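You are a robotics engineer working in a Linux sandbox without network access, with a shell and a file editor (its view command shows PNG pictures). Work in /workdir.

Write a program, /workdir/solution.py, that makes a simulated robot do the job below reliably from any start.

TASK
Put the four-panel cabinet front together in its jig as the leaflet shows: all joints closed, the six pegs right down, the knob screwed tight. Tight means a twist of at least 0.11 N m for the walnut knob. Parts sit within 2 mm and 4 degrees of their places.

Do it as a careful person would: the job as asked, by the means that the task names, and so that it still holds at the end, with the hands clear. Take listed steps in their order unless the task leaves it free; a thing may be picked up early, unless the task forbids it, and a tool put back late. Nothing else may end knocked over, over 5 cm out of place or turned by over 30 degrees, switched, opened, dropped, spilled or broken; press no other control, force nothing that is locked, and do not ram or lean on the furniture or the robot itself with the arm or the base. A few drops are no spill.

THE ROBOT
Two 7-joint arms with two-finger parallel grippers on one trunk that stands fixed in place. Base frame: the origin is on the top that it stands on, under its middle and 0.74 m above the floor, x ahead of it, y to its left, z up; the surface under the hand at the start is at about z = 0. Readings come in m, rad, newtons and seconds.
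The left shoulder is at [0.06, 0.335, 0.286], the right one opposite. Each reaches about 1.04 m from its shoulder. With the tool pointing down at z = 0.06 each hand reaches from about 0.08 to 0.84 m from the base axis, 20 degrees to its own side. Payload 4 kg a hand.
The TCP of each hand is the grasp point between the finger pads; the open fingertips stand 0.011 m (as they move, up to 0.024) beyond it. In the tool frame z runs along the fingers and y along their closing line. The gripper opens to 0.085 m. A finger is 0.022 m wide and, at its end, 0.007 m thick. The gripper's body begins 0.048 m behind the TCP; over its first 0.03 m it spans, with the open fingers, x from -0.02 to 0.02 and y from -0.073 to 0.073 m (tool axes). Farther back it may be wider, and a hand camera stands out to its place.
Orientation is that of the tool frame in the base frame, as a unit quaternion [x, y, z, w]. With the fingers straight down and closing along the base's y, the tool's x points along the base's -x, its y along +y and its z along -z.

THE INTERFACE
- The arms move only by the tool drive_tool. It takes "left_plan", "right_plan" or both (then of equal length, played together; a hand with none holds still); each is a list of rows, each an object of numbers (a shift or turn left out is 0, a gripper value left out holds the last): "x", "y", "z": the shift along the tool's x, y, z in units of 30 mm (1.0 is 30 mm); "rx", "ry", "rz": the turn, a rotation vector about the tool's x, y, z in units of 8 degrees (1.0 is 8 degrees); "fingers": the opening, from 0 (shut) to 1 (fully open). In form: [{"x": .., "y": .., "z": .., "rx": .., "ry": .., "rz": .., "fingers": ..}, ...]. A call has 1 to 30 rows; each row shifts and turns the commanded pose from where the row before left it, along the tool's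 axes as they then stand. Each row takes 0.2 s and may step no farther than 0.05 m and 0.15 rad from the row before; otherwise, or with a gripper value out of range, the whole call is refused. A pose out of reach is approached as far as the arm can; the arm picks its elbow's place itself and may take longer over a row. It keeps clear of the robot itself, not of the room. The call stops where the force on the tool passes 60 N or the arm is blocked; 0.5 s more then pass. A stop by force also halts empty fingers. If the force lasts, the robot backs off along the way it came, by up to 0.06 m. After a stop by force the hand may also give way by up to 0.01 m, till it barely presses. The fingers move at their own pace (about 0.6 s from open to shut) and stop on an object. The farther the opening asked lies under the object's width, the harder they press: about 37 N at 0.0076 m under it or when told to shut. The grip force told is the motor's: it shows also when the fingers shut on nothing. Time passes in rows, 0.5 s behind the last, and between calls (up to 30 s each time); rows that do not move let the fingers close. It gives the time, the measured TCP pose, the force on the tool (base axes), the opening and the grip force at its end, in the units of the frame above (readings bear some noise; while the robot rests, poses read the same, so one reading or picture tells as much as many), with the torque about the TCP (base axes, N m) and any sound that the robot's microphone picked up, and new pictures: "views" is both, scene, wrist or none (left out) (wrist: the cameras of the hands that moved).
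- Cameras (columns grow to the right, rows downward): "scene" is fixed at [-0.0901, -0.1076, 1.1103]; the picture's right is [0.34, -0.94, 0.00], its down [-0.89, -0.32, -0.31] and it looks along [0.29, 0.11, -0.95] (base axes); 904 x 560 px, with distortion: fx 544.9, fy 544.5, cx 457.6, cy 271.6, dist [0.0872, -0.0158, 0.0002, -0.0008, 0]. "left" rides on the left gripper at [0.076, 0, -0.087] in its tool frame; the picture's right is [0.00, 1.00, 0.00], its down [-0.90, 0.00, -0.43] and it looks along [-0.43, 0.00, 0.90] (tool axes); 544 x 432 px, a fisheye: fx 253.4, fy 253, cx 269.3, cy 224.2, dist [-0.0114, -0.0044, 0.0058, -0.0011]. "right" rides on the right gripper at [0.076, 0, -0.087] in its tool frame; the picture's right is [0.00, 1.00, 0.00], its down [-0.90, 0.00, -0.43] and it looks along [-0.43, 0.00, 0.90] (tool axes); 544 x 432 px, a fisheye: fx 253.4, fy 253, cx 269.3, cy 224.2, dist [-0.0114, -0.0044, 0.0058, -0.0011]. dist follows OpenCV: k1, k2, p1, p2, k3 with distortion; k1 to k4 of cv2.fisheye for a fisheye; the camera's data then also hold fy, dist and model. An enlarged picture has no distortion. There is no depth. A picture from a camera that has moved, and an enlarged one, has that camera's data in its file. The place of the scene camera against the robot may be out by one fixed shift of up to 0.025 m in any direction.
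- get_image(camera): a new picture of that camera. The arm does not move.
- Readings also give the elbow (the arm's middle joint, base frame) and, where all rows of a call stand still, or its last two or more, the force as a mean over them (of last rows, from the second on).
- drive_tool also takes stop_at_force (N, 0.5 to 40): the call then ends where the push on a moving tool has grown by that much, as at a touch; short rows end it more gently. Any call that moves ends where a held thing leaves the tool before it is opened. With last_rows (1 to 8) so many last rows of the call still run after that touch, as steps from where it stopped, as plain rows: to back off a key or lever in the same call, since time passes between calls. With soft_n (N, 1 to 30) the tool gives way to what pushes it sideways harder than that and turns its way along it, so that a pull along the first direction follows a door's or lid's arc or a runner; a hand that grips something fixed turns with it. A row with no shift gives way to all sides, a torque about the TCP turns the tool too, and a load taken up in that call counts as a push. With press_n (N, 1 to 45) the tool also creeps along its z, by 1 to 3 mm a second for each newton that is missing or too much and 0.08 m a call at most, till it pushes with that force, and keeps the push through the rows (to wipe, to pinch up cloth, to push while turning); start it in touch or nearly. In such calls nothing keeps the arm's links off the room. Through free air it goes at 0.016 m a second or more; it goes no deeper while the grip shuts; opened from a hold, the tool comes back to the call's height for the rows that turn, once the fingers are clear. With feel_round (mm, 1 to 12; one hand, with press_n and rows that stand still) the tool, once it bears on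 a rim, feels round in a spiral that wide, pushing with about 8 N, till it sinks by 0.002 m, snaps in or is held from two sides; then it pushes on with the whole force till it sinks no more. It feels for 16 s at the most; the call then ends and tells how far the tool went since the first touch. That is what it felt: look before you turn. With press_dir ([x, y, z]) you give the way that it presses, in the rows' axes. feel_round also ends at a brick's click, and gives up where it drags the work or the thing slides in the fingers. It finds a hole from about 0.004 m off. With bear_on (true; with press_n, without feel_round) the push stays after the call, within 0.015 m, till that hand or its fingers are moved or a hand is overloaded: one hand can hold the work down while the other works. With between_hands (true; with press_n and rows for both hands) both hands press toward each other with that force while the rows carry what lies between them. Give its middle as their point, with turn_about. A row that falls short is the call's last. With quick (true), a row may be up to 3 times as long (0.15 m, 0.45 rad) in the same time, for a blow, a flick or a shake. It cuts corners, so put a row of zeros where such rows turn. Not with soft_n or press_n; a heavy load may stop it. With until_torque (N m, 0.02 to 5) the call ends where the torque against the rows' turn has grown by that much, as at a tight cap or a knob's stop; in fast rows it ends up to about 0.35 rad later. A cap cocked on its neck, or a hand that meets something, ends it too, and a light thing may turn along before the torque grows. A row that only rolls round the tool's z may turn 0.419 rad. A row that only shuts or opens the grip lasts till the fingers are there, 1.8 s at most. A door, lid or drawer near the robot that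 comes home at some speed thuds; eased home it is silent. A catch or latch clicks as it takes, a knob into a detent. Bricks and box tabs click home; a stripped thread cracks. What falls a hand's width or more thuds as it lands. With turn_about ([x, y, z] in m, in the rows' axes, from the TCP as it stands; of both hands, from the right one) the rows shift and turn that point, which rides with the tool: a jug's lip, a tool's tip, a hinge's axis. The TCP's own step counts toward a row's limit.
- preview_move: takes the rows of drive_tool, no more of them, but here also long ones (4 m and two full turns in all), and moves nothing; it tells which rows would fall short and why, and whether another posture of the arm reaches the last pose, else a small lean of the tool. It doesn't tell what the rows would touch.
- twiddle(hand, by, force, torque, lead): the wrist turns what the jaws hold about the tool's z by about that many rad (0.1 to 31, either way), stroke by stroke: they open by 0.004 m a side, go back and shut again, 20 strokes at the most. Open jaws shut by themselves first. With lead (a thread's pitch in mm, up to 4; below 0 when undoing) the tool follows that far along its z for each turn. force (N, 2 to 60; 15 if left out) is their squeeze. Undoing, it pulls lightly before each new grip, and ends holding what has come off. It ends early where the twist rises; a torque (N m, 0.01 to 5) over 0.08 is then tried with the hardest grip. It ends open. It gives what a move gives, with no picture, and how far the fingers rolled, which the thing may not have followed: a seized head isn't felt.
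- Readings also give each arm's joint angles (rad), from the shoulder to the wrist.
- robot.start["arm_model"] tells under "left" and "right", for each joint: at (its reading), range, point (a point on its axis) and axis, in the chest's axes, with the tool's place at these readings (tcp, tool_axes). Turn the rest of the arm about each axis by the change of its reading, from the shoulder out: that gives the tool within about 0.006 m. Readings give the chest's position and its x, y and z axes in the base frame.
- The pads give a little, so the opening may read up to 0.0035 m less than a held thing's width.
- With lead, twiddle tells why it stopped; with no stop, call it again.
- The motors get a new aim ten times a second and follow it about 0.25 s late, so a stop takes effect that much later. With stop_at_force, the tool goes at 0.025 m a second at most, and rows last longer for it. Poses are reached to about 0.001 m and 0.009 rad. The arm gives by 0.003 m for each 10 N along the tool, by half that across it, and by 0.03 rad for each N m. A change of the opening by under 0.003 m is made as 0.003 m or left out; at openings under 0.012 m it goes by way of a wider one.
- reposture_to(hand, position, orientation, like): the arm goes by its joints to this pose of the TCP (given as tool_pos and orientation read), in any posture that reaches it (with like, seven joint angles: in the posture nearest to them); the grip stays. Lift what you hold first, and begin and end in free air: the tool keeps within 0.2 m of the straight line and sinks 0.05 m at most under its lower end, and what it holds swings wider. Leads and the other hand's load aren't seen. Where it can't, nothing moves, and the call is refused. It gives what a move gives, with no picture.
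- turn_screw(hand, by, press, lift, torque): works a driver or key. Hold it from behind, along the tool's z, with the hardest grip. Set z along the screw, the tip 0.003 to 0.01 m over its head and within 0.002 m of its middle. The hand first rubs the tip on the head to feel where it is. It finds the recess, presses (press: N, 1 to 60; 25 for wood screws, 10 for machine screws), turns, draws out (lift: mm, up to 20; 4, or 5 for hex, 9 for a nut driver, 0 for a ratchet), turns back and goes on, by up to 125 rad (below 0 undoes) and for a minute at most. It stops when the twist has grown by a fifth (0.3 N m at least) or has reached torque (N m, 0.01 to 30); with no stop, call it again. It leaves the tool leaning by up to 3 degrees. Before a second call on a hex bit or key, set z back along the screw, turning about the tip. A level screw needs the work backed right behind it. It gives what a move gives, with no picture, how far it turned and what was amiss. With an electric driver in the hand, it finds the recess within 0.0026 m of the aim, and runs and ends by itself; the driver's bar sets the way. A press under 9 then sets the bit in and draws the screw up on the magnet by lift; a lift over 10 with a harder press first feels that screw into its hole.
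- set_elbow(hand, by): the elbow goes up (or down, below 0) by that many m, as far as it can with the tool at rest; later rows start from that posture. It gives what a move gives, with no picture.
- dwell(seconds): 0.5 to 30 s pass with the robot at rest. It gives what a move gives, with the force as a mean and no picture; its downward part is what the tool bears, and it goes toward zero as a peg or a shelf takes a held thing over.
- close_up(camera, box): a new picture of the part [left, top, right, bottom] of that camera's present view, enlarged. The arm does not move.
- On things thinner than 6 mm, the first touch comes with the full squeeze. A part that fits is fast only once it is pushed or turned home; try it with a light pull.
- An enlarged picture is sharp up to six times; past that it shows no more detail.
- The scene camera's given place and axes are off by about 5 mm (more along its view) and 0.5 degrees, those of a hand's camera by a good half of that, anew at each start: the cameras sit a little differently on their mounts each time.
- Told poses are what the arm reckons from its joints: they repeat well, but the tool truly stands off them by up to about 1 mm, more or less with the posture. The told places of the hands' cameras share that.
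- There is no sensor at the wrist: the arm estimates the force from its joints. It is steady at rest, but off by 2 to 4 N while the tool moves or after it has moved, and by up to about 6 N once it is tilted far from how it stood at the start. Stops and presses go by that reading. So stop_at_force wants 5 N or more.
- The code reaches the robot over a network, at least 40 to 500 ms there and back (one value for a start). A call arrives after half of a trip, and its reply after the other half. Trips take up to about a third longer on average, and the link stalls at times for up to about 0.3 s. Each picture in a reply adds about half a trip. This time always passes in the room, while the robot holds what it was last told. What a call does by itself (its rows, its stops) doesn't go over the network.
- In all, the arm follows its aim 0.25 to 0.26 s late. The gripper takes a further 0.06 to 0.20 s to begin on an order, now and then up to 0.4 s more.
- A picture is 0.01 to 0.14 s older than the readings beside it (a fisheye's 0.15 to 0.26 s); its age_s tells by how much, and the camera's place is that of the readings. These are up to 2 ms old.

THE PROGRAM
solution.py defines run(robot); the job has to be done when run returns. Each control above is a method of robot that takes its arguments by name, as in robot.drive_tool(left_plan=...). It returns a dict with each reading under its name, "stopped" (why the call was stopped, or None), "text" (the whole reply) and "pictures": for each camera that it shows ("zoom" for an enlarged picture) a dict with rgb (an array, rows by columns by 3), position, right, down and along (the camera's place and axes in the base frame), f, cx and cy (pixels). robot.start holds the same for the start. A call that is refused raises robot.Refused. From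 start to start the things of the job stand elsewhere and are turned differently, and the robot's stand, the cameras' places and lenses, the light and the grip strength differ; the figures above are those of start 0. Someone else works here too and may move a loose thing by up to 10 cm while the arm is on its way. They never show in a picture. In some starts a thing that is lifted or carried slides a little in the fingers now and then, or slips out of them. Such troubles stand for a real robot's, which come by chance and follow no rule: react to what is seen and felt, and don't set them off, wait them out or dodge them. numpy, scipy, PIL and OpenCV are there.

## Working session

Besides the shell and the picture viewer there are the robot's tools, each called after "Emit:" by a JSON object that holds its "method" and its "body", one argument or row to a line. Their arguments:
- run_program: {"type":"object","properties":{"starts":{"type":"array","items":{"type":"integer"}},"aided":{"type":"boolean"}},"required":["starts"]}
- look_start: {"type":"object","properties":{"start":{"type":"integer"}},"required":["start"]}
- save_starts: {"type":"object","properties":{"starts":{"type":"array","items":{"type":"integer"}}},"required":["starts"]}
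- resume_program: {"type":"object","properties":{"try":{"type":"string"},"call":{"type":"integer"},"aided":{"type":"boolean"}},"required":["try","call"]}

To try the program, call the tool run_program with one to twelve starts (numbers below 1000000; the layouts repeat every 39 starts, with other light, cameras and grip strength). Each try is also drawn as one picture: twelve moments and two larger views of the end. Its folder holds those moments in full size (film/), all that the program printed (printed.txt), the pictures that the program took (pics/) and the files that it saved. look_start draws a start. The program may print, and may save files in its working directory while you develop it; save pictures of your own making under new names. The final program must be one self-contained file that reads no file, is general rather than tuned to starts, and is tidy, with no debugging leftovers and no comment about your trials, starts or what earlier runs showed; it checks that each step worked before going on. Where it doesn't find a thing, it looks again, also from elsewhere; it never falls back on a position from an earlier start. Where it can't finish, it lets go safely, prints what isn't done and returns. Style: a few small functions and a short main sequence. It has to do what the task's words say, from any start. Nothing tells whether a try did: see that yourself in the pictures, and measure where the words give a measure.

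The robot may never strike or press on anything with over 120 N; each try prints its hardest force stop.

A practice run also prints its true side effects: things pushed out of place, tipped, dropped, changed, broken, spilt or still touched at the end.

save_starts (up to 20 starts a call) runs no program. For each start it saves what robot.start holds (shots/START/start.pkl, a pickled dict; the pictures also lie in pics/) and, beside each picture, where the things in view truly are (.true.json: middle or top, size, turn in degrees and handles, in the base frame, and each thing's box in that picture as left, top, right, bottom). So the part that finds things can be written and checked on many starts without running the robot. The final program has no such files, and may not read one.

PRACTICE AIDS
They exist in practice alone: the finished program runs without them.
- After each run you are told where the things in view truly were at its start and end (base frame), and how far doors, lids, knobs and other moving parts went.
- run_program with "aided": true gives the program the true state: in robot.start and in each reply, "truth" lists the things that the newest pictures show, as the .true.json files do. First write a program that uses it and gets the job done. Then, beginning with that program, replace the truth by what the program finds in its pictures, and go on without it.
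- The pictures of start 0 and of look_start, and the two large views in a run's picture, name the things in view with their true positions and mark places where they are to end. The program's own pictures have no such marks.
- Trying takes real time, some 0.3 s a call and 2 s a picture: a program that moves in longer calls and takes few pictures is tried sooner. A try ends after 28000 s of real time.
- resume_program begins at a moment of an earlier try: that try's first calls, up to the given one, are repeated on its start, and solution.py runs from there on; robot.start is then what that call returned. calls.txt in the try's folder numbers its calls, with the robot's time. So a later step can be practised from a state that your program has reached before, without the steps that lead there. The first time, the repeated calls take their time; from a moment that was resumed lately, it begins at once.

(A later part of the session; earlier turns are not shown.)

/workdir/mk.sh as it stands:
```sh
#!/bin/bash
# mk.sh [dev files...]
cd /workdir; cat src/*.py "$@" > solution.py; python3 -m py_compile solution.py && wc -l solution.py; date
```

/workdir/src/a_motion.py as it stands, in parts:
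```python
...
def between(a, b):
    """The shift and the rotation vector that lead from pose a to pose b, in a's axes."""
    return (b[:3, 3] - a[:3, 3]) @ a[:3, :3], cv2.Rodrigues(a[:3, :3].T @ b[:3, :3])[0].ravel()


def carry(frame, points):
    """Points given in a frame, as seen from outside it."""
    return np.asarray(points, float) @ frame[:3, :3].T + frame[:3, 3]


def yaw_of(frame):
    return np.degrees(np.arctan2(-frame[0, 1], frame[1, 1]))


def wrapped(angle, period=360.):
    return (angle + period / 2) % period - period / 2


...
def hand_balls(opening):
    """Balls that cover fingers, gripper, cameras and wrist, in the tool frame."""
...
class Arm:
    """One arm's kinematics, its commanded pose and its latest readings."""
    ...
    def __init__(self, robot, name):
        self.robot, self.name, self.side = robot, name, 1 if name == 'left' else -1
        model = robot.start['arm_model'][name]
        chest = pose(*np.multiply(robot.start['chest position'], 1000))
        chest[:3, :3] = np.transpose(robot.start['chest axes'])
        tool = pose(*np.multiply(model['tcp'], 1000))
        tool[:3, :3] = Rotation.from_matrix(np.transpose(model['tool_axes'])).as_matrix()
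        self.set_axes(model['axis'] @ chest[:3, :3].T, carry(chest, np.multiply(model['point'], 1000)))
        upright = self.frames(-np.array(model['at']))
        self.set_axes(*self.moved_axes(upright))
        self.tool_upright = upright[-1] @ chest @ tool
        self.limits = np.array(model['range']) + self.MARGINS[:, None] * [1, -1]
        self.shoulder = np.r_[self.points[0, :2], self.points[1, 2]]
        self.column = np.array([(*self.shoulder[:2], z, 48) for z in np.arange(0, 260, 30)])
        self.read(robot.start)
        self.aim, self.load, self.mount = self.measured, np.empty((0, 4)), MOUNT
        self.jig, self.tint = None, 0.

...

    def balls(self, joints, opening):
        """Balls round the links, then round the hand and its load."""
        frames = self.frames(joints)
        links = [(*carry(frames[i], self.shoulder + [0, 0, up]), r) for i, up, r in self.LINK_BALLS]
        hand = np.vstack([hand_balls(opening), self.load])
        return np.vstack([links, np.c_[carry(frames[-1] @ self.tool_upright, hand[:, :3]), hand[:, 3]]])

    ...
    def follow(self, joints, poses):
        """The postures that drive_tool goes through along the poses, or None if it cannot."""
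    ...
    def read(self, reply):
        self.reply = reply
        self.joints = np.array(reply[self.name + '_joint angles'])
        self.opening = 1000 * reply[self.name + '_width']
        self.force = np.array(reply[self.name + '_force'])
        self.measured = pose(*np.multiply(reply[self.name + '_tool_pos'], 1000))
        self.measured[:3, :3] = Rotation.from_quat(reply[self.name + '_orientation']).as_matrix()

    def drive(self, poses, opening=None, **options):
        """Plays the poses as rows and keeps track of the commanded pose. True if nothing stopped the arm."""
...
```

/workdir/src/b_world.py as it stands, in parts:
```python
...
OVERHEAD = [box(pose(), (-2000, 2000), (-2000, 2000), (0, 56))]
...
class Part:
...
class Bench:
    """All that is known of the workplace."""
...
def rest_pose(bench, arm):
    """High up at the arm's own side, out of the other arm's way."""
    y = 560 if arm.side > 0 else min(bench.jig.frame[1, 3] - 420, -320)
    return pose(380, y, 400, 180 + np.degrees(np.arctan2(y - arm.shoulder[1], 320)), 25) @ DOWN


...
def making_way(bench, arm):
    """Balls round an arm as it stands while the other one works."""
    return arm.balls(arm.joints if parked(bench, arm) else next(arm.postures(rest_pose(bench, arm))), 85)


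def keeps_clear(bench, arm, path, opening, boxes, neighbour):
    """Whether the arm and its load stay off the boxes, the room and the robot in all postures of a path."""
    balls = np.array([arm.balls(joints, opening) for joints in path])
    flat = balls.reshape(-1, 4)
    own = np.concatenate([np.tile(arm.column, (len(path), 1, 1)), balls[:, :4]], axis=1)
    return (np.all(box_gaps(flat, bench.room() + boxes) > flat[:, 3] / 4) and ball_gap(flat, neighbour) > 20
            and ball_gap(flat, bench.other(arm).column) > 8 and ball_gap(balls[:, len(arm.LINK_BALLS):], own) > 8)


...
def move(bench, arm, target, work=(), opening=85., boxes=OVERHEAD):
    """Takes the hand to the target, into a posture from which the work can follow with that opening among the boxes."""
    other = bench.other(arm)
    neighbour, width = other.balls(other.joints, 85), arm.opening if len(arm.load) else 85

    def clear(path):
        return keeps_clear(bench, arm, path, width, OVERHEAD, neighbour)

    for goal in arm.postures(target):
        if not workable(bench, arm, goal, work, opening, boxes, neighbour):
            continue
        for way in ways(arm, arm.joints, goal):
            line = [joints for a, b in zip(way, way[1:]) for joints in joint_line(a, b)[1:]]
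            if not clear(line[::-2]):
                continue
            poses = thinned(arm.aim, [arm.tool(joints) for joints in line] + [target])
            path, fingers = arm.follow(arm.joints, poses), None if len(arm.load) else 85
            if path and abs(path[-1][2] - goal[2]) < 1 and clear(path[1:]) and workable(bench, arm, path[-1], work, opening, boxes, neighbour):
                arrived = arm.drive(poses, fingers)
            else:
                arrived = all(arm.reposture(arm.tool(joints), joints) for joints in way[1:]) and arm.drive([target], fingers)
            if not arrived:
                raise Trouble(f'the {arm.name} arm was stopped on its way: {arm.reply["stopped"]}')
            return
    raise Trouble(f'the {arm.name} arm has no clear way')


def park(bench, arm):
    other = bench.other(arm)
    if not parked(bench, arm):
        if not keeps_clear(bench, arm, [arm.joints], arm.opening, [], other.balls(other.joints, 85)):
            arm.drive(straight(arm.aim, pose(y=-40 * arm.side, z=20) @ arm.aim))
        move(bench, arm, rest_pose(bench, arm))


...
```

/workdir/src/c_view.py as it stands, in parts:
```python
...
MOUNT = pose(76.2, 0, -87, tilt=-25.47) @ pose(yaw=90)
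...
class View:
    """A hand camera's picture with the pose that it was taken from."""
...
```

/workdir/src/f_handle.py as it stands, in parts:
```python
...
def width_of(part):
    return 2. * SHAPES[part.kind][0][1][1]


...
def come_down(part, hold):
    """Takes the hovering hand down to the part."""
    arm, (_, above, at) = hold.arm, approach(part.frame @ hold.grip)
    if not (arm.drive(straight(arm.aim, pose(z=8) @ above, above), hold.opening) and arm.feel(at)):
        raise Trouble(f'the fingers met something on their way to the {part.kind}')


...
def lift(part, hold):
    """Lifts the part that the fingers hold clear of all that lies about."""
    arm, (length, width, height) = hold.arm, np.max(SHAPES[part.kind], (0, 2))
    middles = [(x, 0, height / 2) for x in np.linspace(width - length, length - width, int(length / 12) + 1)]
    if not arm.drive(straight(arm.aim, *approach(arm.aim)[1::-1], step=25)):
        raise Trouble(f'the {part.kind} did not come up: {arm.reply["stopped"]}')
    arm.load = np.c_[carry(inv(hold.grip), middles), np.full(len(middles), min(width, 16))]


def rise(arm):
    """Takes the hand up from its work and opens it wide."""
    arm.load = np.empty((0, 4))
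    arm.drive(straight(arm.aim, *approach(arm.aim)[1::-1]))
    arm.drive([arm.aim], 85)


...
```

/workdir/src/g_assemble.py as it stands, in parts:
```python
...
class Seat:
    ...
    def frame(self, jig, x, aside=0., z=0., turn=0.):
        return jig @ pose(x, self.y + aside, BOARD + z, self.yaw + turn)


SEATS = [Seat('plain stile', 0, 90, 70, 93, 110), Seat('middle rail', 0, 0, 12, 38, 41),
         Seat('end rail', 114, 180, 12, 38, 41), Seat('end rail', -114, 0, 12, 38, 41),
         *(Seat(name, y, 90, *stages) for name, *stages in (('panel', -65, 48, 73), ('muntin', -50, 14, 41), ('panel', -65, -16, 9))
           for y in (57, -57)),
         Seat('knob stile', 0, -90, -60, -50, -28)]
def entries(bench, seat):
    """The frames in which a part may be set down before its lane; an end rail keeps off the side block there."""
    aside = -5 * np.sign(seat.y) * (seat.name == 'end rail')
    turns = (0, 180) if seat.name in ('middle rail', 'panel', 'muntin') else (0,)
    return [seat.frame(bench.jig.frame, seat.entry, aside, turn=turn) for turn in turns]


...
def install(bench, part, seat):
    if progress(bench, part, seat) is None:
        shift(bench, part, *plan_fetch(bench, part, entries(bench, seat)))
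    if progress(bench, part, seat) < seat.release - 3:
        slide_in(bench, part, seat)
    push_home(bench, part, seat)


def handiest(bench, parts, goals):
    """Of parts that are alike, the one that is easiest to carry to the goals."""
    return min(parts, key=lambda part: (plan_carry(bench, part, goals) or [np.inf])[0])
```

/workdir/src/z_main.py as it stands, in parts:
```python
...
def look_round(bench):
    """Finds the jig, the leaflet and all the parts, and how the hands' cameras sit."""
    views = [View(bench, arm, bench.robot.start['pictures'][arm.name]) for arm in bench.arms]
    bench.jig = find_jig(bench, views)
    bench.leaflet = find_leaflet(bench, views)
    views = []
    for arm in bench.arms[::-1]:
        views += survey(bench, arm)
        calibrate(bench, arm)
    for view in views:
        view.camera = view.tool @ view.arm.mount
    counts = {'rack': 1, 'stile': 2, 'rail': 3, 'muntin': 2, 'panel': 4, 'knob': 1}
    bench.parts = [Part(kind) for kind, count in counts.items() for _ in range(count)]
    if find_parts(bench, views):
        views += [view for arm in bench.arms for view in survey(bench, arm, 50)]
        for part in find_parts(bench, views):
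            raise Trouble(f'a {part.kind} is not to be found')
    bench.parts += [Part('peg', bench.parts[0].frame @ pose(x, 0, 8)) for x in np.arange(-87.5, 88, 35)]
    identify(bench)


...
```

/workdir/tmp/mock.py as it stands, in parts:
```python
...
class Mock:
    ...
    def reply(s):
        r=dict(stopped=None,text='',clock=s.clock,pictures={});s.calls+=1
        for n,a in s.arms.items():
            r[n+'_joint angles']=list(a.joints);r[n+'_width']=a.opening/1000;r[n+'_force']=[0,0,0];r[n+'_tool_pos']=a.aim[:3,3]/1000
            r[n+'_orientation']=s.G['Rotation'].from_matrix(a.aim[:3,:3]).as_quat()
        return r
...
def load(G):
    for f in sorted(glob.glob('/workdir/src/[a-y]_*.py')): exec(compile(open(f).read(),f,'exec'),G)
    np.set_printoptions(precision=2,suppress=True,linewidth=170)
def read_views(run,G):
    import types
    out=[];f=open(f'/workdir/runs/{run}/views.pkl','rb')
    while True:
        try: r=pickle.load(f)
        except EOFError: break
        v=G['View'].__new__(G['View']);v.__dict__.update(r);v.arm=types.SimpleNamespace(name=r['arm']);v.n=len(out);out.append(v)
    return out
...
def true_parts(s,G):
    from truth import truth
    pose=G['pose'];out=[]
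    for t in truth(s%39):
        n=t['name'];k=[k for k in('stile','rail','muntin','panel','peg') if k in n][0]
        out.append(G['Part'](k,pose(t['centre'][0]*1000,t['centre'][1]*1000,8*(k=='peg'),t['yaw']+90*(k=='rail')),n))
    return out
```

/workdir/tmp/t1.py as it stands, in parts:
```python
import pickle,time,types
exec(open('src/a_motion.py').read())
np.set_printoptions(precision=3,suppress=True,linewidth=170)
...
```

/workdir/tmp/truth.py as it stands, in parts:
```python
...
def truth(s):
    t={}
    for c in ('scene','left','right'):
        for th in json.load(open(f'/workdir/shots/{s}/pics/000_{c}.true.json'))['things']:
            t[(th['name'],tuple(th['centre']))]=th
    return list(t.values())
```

```bash
cd /workdir && cat > tmp/t9.py <<'EOF'
import sys;sys.path.insert(0,'tmp');from mock import *
load(globals());exec(open('src/z_main.py').read())
VERB=0
J=pickle.load(open('tmp/jigs.pkl','rb'))
measure=lambda *a,**k:True
look=lambda *a,**k:None
find_hole=lambda v,p,*a:p
_take=take
def take(part,hold):
    come_down(part,hold);hold.arm.drive([hold.arm.aim],width_of(part))
_print=print
def print(*a):
    if a[0]!='PUSH': _print(*a)
_pd=plan_detour;ND=[0]
def plan_detour(b,p,*a):
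    ND[0]+=1;return _pd(b,p,*a)
_push=push_home
def push_home(b,p,s):
    try:_push(b,p,s)
    except Trouble as e:
        if 'did not go home' not in str(e): raise
def setup(s):
    robot=Mock(s,globals());bench=Bench(robot,[Arm(robot,n) for n in('left','right')])
    bench.jig=Part('jig',J[s]);bench.leaflet=J[s,'L']
    for a in bench.arms:a.jig=J[s]
    T=true_parts(s,globals())
    for p in T: p.name={'double-grooved rail':'middle rail'}.get(p.name,p.name)
    bench.parts=T
    return robot,bench
if __name__=='__main__':
  for s in map(int,sys.argv[1:]) if sys.argv[1:] else range(39):
    t=time.time();robot,bench=setup(s);ND[0]=0
    try:
        park(bench,bench.arms[0]);park(bench,bench.arms[1])
        for seat in SEATS:
            loose=[p for p in bench.parts if not p.fitted and seat.name in(p.name,p.kind)]
            if not loose: p=Part(seat.name.split()[-1],entries(bench,seat)[0],seat.name);bench.parts.append(p);loose=[p]
            p=handiest(bench,loose,entries(bench,seat));install(bench,p,seat);p.fitted=True
    except Trouble as e: print('   FAIL',e,seat,p.frame[:2,3],yaw_of(p.frame))
    print(s,J[s][:2,3].round(),'clock',round(robot.clock),'calls',robot.calls,'rep',robot.rep,round(robot.reptime),'detours',ND[0],'cpu',round(time.time()-t,1),flush=True)
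EOF
timeout 550 python3 tmp/t9.py 0 1 2 3 4 5
```

```text
   FAIL the left arm has no clear way Seat(name='plain stile', y=0, yaw=90, entry=70, release=93, home=110) [487. 140.] -94.0Traceback (most recent call last):
  File "/workdir/tmp/t9.py", line 40, in <module>
    print(s,J[s][:2,3].round(),'clock',round(robot.clock),'calls',robot.calls,'rep',robot.rep,round(robot.reptime),'detours',ND[0],'cpu',round(time.time()-t,1),flush=True)
    ~~~~~^^^^^^^^^^^^^^^^^^^^^^^^^^^^^^^^^^^^^^^^^^^^^^^^^^^^^^^^^^^^^^^^^^^^^^^^^^^^^^^^^^^^^^^^^^^^^^^^^^^^^^^^^^^^^^^^^^^^^^^^^^^^^^^^^^^^^^^^^^^^^^^^^^^^^^^^^^^^^^^^^^
TypeError: print() got an unexpected keyword argument 'flush'
```

```bash
cd /workdir && sed -i 's/^def print(\*a):/def print(*a,**k):/; s/_print(\*a)$/_print(*a,**k)/' tmp/t9.py && sed -i "s/except Trouble as e: print('   FAIL',e,seat,p.frame\[:2,3\],yaw_of(p.frame))/except Trouble as e: import traceback;print('   FAIL',e,seat,p.frame[:2,3],yaw_of(p.frame),[f.name for f in traceback.extract_tb(e.__traceback__)])/" tmp/t9.py && timeout 550 python3 tmp/t9.py 0 1 2 3 4 5
```

```text
   FAIL the left arm has no clear way Seat(name='plain stile', y=0, yaw=90, entry=70, release=93, home=110) [487. 140.] -94.0 ['<module>', 'install', 'shift', 'bring', 'hover', 'travel', 'move']
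0 [313.  50.] clock 25 calls 9 rep 0 0 detours 0 cpu 0.2
   FAIL the left arm has no clear way Seat(name='plain stile', y=0, yaw=90, entry=70, release=93, home=110) [488.  78.] -91.0 ['<module>', 'install', 'shift', 'bring', 'hover', 'travel', 'move']
1 [313.   0.] clock 23 calls 8 rep 0 0 detours 0 cpu 0.2
   FAIL the right arm has no clear way Seat(name='plain stile', y=0, yaw=90, entry=70, release=93, home=110) [187. 136.] -163.0 ['<module>', 'install', 'shift', 'bring', 'hover', 'travel', 'move']
2 [ 313. -100.] clock 32 calls 9 rep 0 0 detours 0 cpu 0.2
   FAIL the left arm has no clear way Seat(name='plain stile', y=0, yaw=90, entry=70, release=93, home=110) [296. 304.] 3.0000000000000004 ['<module>', 'install', 'shift', 'bring', 'hover', 'travel', 'move']
3 [313. 100.] clock 25 calls 9 rep 0 0 detours 0 cpu 0.2
   FAIL the right arm has no clear way Seat(name='plain stile', y=0, yaw=90, entry=70, release=93, home=110) [381.  99.] 0.0 ['<module>', 'install', 'shift', 'bring', 'hover', 'travel', 'move']
4 [ 313. -100.] clock 25 calls 8 rep 0 0 detours 0 cpu 0.1
   FAIL the left arm has no clear way Seat(name='plain stile', y=0, yaw=90, entry=70, release=93, home=110) [340. 223.] -1.0 ['<module>', 'install', 'shift', 'bring', 'hover', 'travel', 'move']
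5 [313.   0.] clock 25 calls 8 rep 0 0 detours 0 cpu 0.2
```

```bash
cd /workdir && python3 - <<'EOF'
p='src/a_motion.py'; s=open(p).read()
s=s.replace('''    def balls(self, joints, opening):
        """Balls round the links, then round the hand and its load."""''','''    def balls(self, joints, opening=85., load=()):
        """Balls round the links, then round the hand and a load."""''')
s=s.replace("np.vstack([hand_balls(opening), self.load])","np.vstack([hand_balls(opening), *load])")
s=s.replace("self.aim, self.load, self.mount = self.measured, np.empty((0, 4)), MOUNT","self.aim, self.load, self.mount = self.measured, [], MOUNT")
open(p,'w').write(s)
p='src/b_world.py'; s=open(p).read()
s=s.replace("def keeps_clear(bench, arm, path, opening, boxes, neighbour):","def keeps_clear(bench, arm, path, opening, boxes, neighbour, load=()):")
s=s.replace("arm.balls(joints, opening) for joints in path","arm.balls(joints, opening, load) for joints in path")
s=s.replace("keeps_clear(bench, arm, path, width, OVERHEAD, neighbour)","keeps_clear(bench, arm, path, width, OVERHEAD, neighbour, arm.load)")
s=s.replace("if len(arm.load) else","if arm.load else").replace(".joints, 85)",".joints)").replace("rest_pose(bench, arm))), 85)","rest_pose(bench, arm))))")
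open(p,'w').write(s)
p='src/c_view.py'; s=open(p).read()
s=s.replace(".joints, 85)",".joints)");open(p,'w').write(s)
p='src/f_handle.py'; s=open(p).read()
s=s.replace("arm.load = np.empty((0, 4))","arm.load = []")
s=s.replace("arm.load = np.c_[carry(inv(hold.grip), middles), np.full(len(middles), min(width, 16))]","arm.load = [(*middle, min(width, 16)) for middle in carry(inv(hold.grip), middles)]")
open(p,'w').write(s)
EOF
timeout 570 python3 tmp/t9.py
```

```text
0 [313.  50.] clock 578 calls 332 rep 0 0 detours 0 cpu 2.4
   FAIL the right arm has no clear way Seat(name='muntin', y=-57, yaw=90, entry=-50, release=14, home=41) [ 303. -531.] -141.0 ['<module>', 'install', 'shift', 'pick_up', 'hover', 'travel', 'move']
1 [313.   0.] clock 382 calls 214 rep 1 8 detours 0 cpu 2.3
2 [ 313. -100.] clock 622 calls 336 rep 0 0 detours 0 cpu 3.1
   FAIL the left arm has no clear way Seat(name='panel', y=-57, yaw=90, entry=-65, release=-16, home=9) [ 233. -303.] -91.0 ['<module>', 'install', 'shift', 'pick_up', 'hover', 'travel', 'move']
3 [313. 100.] clock 506 calls 275 rep 4 37 detours 0 cpu 4.3
4 [ 313. -100.] clock 607 calls 335 rep 2 14 detours 0 cpu 3.5
5 [313.   0.] clock 615 calls 332 rep 4 41 detours 0 cpu 3.4
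6 [313.   0.] clock 603 calls 334 rep 2 18 detours 0 cpu 3.3
7 [313.   0.] clock 601 calls 334 rep 3 24 detours 0 cpu 3.1
8 [313. 100.] clock 605 calls 332 rep 5 48 detours 0 cpu 4.9
9 [ 313. -100.] clock 606 calls 335 rep 1 10 detours 0 cpu 3.7
   FAIL the left arm has no clear way Seat(name='end rail', y=-114, yaw=0, entry=12, release=38, home=41) [646. 379.] -152.0 ['<module>', 'install', 'shift', 'pick_up', 'hover', 'travel', 'move']
10 [313.   0.] clock 187 calls 96 rep 1 8 detours 0 cpu 2.2
11 [313. 100.] clock 570 calls 330 rep 1 8 detours 0 cpu 2.8
12 [313. 100.] clock 607 calls 336 rep 2 15 detours 0 cpu 4.4
13 [313.   0.] clock 604 calls 332 rep 4 39 detours 0 cpu 2.9
14 [313.   0.] clock 630 calls 338 rep 7 50 detours 0 cpu 4.5
15 [313. -50.] clock 607 calls 331 rep 0 0 detours 0 cpu 3.3
16 [ 313. -200.] clock 709 calls 350 rep 8 81 detours 0 cpu 3.9
17 [313. 100.] clock 599 calls 333 rep 2 22 detours 0 cpu 2.8
18 [313.   0.] clock 653 calls 349 rep 3 26 detours 1 cpu 6.4
19 [313. 100.] clock 607 calls 335 rep 4 41 detours 0 cpu 2.9
20 [ 313. -100.] clock 614 calls 334 rep 4 33 detours 0 cpu 3.7
21 [313.   0.] clock 589 calls 332 rep 1 8 detours 0 cpu 4.2
22 [ 313. -200.] clock 691 calls 349 rep 5 49 detours 0 cpu 3.8
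23 [313.   0.] clock 589 calls 333 rep 4 19 detours 0 cpu 3.3
24 [313.   0.] clock 592 calls 333 rep 2 16 detours 0 cpu 4.6
25 [313.   0.] clock 588 calls 333 rep 2 16 detours 0 cpu 3.1
26 [313.   0.] clock 602 calls 335 rep 5 36 detours 0 cpu 3.4
27 [313.   0.] clock 623 calls 333 rep 2 28 detours 0 cpu 3.9
28 [313.   0.] clock 594 calls 331 rep 0 0 detours 0 cpu 3.0
29 [313. 100.] clock 600 calls 335 rep 3 29 detours 0 cpu 3.3
30 [313.   0.] clock 651 calls 349 rep 8 70 detours 1 cpu 5.4
31 [313. 100.] clock 639 calls 347 rep 3 30 detours 1 cpu 4.2
32 [313. -50.] clock 608 calls 337 rep 4 20 detours 0 cpu 3.1
33 [313.   0.] clock 614 calls 334 rep 4 34 detours 0 cpu 3.1
34 [313. -50.] clock 592 calls 332 rep 2 18 detours 0 cpu 2.9
35 [313.  50.] clock 601 calls 334 rep 3 29 detours 0 cpu 3.4
   FAIL no hand can carry the panel to its place Seat(name='panel', y=-57, yaw=90, entry=-65, release=-16, home=9) [ 152. -359.] -94.0 ['<module>', 'install', 'plan_fetch']
36 [313.   0.] clock 497 calls 274 rep 0 0 detours 1 cpu 5.6
37 [313.   0.] clock 601 calls 335 rep 4 32 detours 0 cpu 4.0
38 [313.   0.] clock 600 calls 332 rep 3 32 detours 0 cpu 2.8
```

```bash
cd /workdir && cat > dev_log.py <<'EOF'


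# ================= DEV ONLY =================
import pickle, time, traceback, inspect, copy
np.set_printoptions(precision=2, suppress=True, linewidth=220)
DEV = dict(calls=0, truth=None, views=0, clock=0)
class Proxy:
    def __init__(s, r): s.r = r; s.start = r.start; s.Refused = r.Refused; DEV['truth'] = r.start.get('truth')
    def __getattr__(s, n):
        f = getattr(s.r, n)
        def g(**k):
            DEV['calls'] += 1
            r = f(**k)
            if r.get('pictures'): DEV['truth'] = r.get('truth')
            DEV['clock'] = r.get('clock', DEV['clock'])
            if n in ('twiddle',) or 'feel_round' in k: print('   TEXT', r['text'][:600].replace('\n', ' | '))
            elif 'sound' in r or 'heard' in r.get('text', ''): print('   SOUND', r.get('sound'), r['text'][:200].replace('\n', ' | '))
            return r
        return g
_view_init, _drive, _reposture, _measure, _persist, _run = View.__init__, Arm.drive, Arm.reposture, measure, persist, run
def _vi(self, bench, arm, picture):
    _view_init(self, bench, arm, picture)
    self.tag = '/'.join(f.function for f in inspect.stack()[1:8] if f.function[0] not in '<_')
    self.n = DEV['views']; DEV['views'] += 1; self.truth = DEV['truth']
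    rec = dict(arm=arm.name, tint=arm.tint, armjig=arm.jig, picture=picture, tool=self.tool, camera=self.camera, opening=self.opening, blockers=self.blockers, tag=self.tag, truth=self.truth, leaflet=bench.leaflet,
               clock=DEV['clock'], jig=None if bench.jig is None else bench.jig.frame.copy(), parts=[(p.kind, p.name, None if p.frame is None else p.frame.copy(), p.fitted) for p in bench.parts])
    with open('views.pkl', 'ab') as f: pickle.dump(rec, f)
    print(f'  VIEW {self.n} call {DEV["calls"]} {self.tag}')
View.__init__ = _vi
def _dr(self, poses, opening=None, **k):
    lim = self.limits; self.limits = lim + [-1, 1]
    pred = self.follow(self.joints, poses); self.limits = lim
    ok = _drive(self, poses, opening, **k)
    sh, tu = between(poses[-1], self.measured)
    who = [f.function for f in inspect.stack()[1:4]]
    print(f"  {DEV['calls']:4d} {self.reply['clock']:6.1f} {self.name[0]} {who[0][:9]:9s} {who[1][:9]:9s} n{len(poses):2d} to {poses[-1][:3, 3].round(1)} err {poses[-1][:3, :3] @ sh} {(poses[-1][:3, :3] @ tu * 1000).round()} dq {np.abs(pred[-1] - self.joints).max() if pred else -1:.2f} w {self.opening:.1f} F {self.force.round(1)} {(self.reply['stopped'] or '')[:110]}")
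    return ok
Arm.drive = _dr
def _rp(self, target, joints):
    q0 = self.joints
    ok = _reposture(self, target, joints)
    print(f"  {DEV['calls']:4d} {self.reply['clock']:6.1f} {self.name[0]} REPOSTURE {q0} -> {joints} got {self.joints} {self.reply['stopped'] or ''}")
    return ok
Arm.reposture = _rp
def true_of(view, part):
    things = view.truth['things'] if isinstance(view.truth, dict) else view.truth or []
    c = [t for t in things if part.kind in t['name'].split()[-1] or part.kind == 'muntin' and 'muntin' in t['name']]
    return min(c, key=lambda t: norm(np.multiply(t['centre'][:2], 1000) - part.frame[:2, 3])) if c else None
def measure(bench, view, part, *a, **k):
    b = part.frame
    r = _measure(bench, view, part, *a, **k)
    t = true_of(view, part)
    e = '' if t is None else f"| {t['name']} off {part.frame[:2, 3] - np.multiply(t['centre'][:2], 1000)} {wrapped(yaw_of(part.frame) - t['yaw'] - 90 * (part.kind == 'rail')):.1f} z {t['foot_top_z']} tilt {t['tilt']}"
    j = inv(bench.jig.frame) @ part.frame
    print(f'  MEASURE v{view.n} {part.kind} {part.name} {r} moved {part.frame[:2, 3] - b[:2, 3]} {wrapped(yaw_of(part.frame) - yaw_of(b)):.1f} jig {j[:2, 3]} {yaw_of(j):.1f} {e}')
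    return r
def dump(bench, name):
    st = dict(arms=[{k: v for k, v in a.__dict__.items() if k not in ('robot', 'reply')} for a in bench.arms], jig=bench.jig.frame, leaflet=bench.leaflet,
              parts=[p.__dict__ for p in bench.parts], calls=DEV['calls'], lens={a.name: {k: (v if k != 'rgb' else v.shape) for k, v in bench.robot.start['pictures'][a.name].items()} for a in bench.arms})
    pickle.dump(st, open(f'state_{DEV["calls"]}.pkl', 'wb'))
def persist(bench, step, part, *place):
    print(f'STEP {step.__name__} {part.kind} {part.name} call {DEV["calls"]} clock {DEV["clock"]}', *[p for p in place if not isinstance(p, np.ndarray)])
    dump(bench, step.__name__)
    return _persist(bench, step, part, *place)
def run(robot):
    try:
        _run(Proxy(robot))
    except Exception:
        print(traceback.format_exc())
    print('END clock', DEV['clock'], 'calls', DEV['calls'], 'cpu', time.process_time())
    print(' ' * 2500)
EOF
./mk.sh dev_log.py; head -c 1500 runs/008_start16/calls.txt
```

```text
1232 solution.py
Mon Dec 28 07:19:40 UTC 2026
1 5.2 s drive_tool
2 12.8 s reposture_to
3 13.8 s drive_tool
4 15.4 s drive_tool
5 16.4 s drive_tool
6 17.2 s drive_tool
7 18.8 s drive_tool
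8 19.8 s drive_tool
9 20.5 s drive_tool
10 22.1 s drive_tool
11 23.1 s drive_tool
12 23.9 s drive_tool
13 25.5 s drive_tool
14 26.5 s drive_tool
15 27.9 s drive_tool
16 29.9 s reposture_to
17 30.9 s drive_tool
18 31.7 s drive_tool
19 32.5 s drive_tool
20 33.3 s drive_tool
21 34.7 s drive_tool
22 37.9 s reposture_to
23 38.9 s drive_tool
24 39.6 s drive_tool
25 40.4 s drive_tool
26 41.2 s drive_tool
27 42.6 s drive_tool
28 44.6 s reposture_to
29 46.2 s drive_tool
30 47.2 s drive_tool
31 48.8 s drive_tool
32 56.2 s reposture_to
33 57.4 s drive_tool
34 58.6 s drive_tool
35 59.5 s drive_tool
36 60.7 s drive_tool
37 61.8 s drive_tool
38 63.0 s drive_tool
39 64.0 s drive_tool
40 65.2 s drive_tool
41 66.2 s drive_tool
42 67.4 s drive_tool
43 68.4 s drive_tool
44 69.6 s drive_tool
45 70.6 s drive_tool
46 71.8 s drive_tool
```

Emit:
{"method": "run_program", "body": {
  "starts": [0,2,5,16],
  "aided": true
}}

```text
start 0: the program ran to its end; ended at 330 s after 166 calls; force stops 0; side effects: none; picture: runs/009_start0/film.png
truly, at the start (base frame, m): plain stile middle [0.487, 0.14, 0.01], turned -94.0 degrees; knob stile middle [0.589, 0.383, 0.014], turned -107.0 degrees; end rail middle [0.263, 0.485, 0.01], turned -107.0 degrees; double-grooved rail middle [0.178, 0.229, 0.01], turned 155.0 degrees; end rail middle [0.392, 0.544, 0.01], turned 0.0 degrees; muntin bar middle [0.409, -0.178, 0.01], turned -93.0 degrees; raised panel middle [0.346, -0.189, 0.01], turned -95.0 degrees; raised panel middle [0.178, -0.073, 0.01], turned -84.0 degrees; muntin bar middle [0.126, -0.21, 0.01], turned -138.0 degrees; raised panel middle [0.337, -0.306, 0.01], turned -103.0 degrees; raised panel middle [0.238, -0.32, 0.01], turned -123.0 degrees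; draw peg middle [0.468, -0.175, 0.029], turned -93.0 degrees; draw peg middle [0.467, -0.21, 0.029], turned -93.0 degrees; draw peg middle [0.465, -0.245, 0.029], turned -93.0 degrees; draw peg middle [0.463, -0.28, 0.029], turned -93.0 degrees; draw peg middle [0.462, -0.315, 0.029], turned -93.0 degrees
truly, at the end (base frame, m): plain stile middle [0.422, 0.052, 0.022], turned -90.0 degrees; knob stile middle [0.589, 0.383, 0.014], turned -107.0 degrees; end rail middle [0.263, 0.485, 0.01], turned -107.0 degrees; double-grooved rail middle [0.178, 0.229, 0.01], turned 155.0 degrees; end rail middle [0.392, 0.544, 0.01], turned 0.0 degrees; muntin bar middle [0.409, -0.178, 0.01], turned -93.0 degrees; raised panel middle [0.346, -0.189, 0.01], turned -95.0 degrees; raised panel middle [0.178, -0.073, 0.01], turned -84.0 degrees; muntin bar middle [0.126, -0.21, 0.01], turned -138.0 degrees; raised panel middle [0.337, -0.306, 0.01], turned -103.0 degrees; raised panel middle [0.238, -0.32, 0.01], turned -123.0 degrees; draw peg middle [0.468, -0.175, 0.029], turned -93.0 degrees; draw peg middle [0.467, -0.21, 0.029], turned -93.0 degrees; draw peg middle [0.465, -0.245, 0.029], turned -93.0 degrees; draw peg middle [0.463, -0.28, 0.029], turned -93.0 degrees; draw peg middle [0.462, -0.315, 0.029], turned -93.0 degrees

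start 2: the program ran to its end; ended at 275 s after 162 calls; force stops 0; side effects: none; picture: runs/009_start2/film.png
truly, at the start (base frame, m): plain stile middle [0.187, 0.136, 0.01], turned -163.0 degrees; knob stile middle [0.504, 0.203, 0.014], turned -179.0 degrees; end rail middle [0.485, 0.326, 0.01], turned -152.0 degrees; double-grooved rail middle [0.426, 0.141, 0.01], turned -99.0 degrees; end rail middle [0.251, 0.321, 0.01], turned -12.0 degrees; muntin bar middle [0.487, -0.605, 0.01], turned -96.0 degrees; raised panel middle [0.326, -0.323, 0.01], turned -87.0 degrees; raised panel middle [0.207, -0.34, 0.01], turned -68.0 degrees; muntin bar middle [0.22, -0.562, 0.01], turned 24.0 degrees; raised panel middle [0.333, -0.455, 0.01], turned -87.0 degrees; raised panel middle [0.228, -0.466, 0.01], turned -98.0 degrees; draw peg middle [0.409, -0.329, 0.029], turned -90.0 degrees; draw peg middle [0.409, -0.364, 0.029], turned -90.0 degrees; draw peg middle [0.409, -0.399, 0.029], turned -90.0 degrees; draw peg middle [0.409, -0.434, 0.029], turned -90.0 degrees; draw peg middle [0.409, -0.469, 0.029], turned -90.0 degrees
truly, at the end (base frame, m): plain stile middle [0.422, -0.098, 0.022], turned -90.0 degrees; knob stile middle [0.504, 0.203, 0.014], turned -179.0 degrees; end rail middle [0.485, 0.326, 0.01], turned -152.0 degrees; double-grooved rail middle [0.426, 0.141, 0.01], turned -99.0 degrees; end rail middle [0.251, 0.321, 0.01], turned -12.0 degrees; muntin bar middle [0.487, -0.605, 0.01], turned -96.0 degrees; raised panel middle [0.326, -0.323, 0.01], turned -87.0 degrees; raised panel middle [0.207, -0.34, 0.01], turned -68.0 degrees; muntin bar middle [0.22, -0.562, 0.01], turned 24.0 degrees; raised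 panel middle [0.333, -0.455, 0.01], turned -87.0 degrees; raised panel middle [0.228, -0.466, 0.01], turned -98.0 degrees; draw peg middle [0.409, -0.329, 0.029], turned -90.0 degrees; draw peg middle [0.409, -0.364, 0.029], turned -90.0 degrees; draw peg middle [0.409, -0.399, 0.029], turned -90.0 degrees; draw peg middle [0.409, -0.434, 0.029], turned -90.0 degrees; draw peg middle [0.409, -0.469, 0.029], turned -90.0 degrees

start 5: the program ran to its end; ended at 296 s after 161 calls; force stops 0; side effects: none; picture: runs/009_start5/film.png
truly, at the start (base frame, m): plain stile middle [0.34, 0.223, 0.01], turned -1.0 degrees; knob stile middle [0.391, 0.281, 0.014], turned -2.0 degrees; end rail middle [0.305, 0.363, 0.01], turned -88.0 degrees; double-grooved rail middle [0.408, 0.445, 0.01], turned -89.0 degrees; end rail middle [0.163, 0.408, 0.01], turned 170.0 degrees; muntin bar middle [0.583, -0.471, 0.01], turned -163.0 degrees; raised panel middle [0.346, -0.252, 0.01], turned -83.0 degrees; raised panel middle [0.146, -0.143, 0.01], turned -67.0 degrees; muntin bar middle [0.459, -0.467, 0.01], turned -148.0 degrees; raised panel middle [0.327, -0.366, 0.01], turned -89.0 degrees; raised panel middle [0.22, -0.4, 0.01], turned -127.0 degrees; draw peg middle [0.467, -0.204, 0.029], turned -96.0 degrees; draw peg middle [0.463, -0.239, 0.029], turned -96.0 degrees; draw peg middle [0.459, -0.273, 0.029], turned -96.0 degrees; draw peg middle [0.456, -0.308, 0.029], turned -96.0 degrees; draw peg middle [0.452, -0.343, 0.029], turned -96.0 degrees
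truly, at the end (base frame, m): plain stile middle [0.422, 0.002, 0.022], turned -90.0 degrees; knob stile middle [0.391, 0.281, 0.014], turned -2.0 degrees; end rail middle [0.305, 0.363, 0.01], turned -88.0 degrees; double-grooved rail middle [0.408, 0.445, 0.01], turned -89.0 degrees; end rail middle [0.163, 0.408, 0.01], turned 170.0 degrees; muntin bar middle [0.583, -0.471, 0.01], turned -163.0 degrees; raised panel middle [0.346, -0.252, 0.01], turned -83.0 degrees; raised panel middle [0.146, -0.143, 0.01], turned -67.0 degrees; muntin bar middle [0.459, -0.467, 0.01], turned -148.0 degrees; raised panel middle [0.327, -0.366, 0.01], turned -89.0 degrees; raised panel middle [0.22, -0.4, 0.01], turned -127.0 degrees; draw peg middle [0.467, -0.204, 0.029], turned -96.0 degrees; draw peg middle [0.463, -0.239, 0.029], turned -96.0 degrees; draw peg middle [0.459, -0.273, 0.029], turned -96.0 degrees; draw peg middle [0.456, -0.308, 0.029], turned -96.0 degrees; draw peg middle [0.452, -0.343, 0.029], turned -96.0 degrees

start 16: the program ran to its end; ended at 264 s after 160 calls; force stops 0; side effects: none; picture: runs/009_start16/film.png
truly, at the start (base frame, m): plain stile middle [0.374, 0.014, 0.01], turned -2.0 degrees; knob stile middle [0.372, 0.19, 0.014], turned -103.0 degrees; end rail middle [0.129, -0.061, 0.01], turned 126.0 degrees; double-grooved rail middle [0.607, 0.173, 0.01], turned 130.0 degrees; end rail middle [0.167, 0.2, 0.01], turned 103.0 degrees; muntin bar middle [0.22, -0.649, 0.01], turned -10.0 degrees; raised panel middle [0.331, -0.443, 0.01], turned -80.0 degrees; raised panel middle [0.173, -0.42, 0.01], turned -119.0 degrees; muntin bar middle [0.575, -0.489, 0.01], turned 55.0 degrees; raised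 panel middle [0.337, -0.563, 0.01], turned -90.0 degrees; raised panel middle [0.232, -0.548, 0.01], turned -90.0 degrees; draw peg middle [0.452, -0.443, 0.029], turned -102.0 degrees; draw peg middle [0.444, -0.477, 0.029], turned -102.0 degrees; draw peg middle [0.436, -0.511, 0.029], turned -102.0 degrees; draw peg middle [0.429, -0.545, 0.029], turned -102.0 degrees; draw peg middle [0.421, -0.58, 0.029], turned -102.0 degrees
truly, at the end (base frame, m): plain stile middle [0.422, -0.198, 0.022], turned -90.0 degrees; knob stile middle [0.372, 0.19, 0.014], turned -103.0 degrees; end rail middle [0.129, -0.061, 0.01], turned 126.0 degrees; double-grooved rail middle [0.607, 0.173, 0.01], turned 130.0 degrees; end rail middle [0.167, 0.2, 0.01], turned 103.0 degrees; muntin bar middle [0.22, -0.649, 0.01], turned -10.0 degrees; raised panel middle [0.331, -0.443, 0.01], turned -80.0 degrees; raised panel middle [0.173, -0.42, 0.01], turned -119.0 degrees; muntin bar middle [0.575, -0.489, 0.01], turned 55.0 degrees; raised panel middle [0.337, -0.563, 0.01], turned -90.0 degrees; raised panel middle [0.232, -0.548, 0.01], turned -90.0 degrees; draw peg middle [0.452, -0.443, 0.029], turned -102.0 degrees; draw peg middle [0.444, -0.477, 0.029], turned -102.0 degrees; draw peg middle [0.436, -0.511, 0.029], turned -102.0 degrees; draw peg middle [0.429, -0.545, 0.029], turned -102.0 degrees; draw peg middle [0.421, -0.58, 0.029], turned -102.0 degrees
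```

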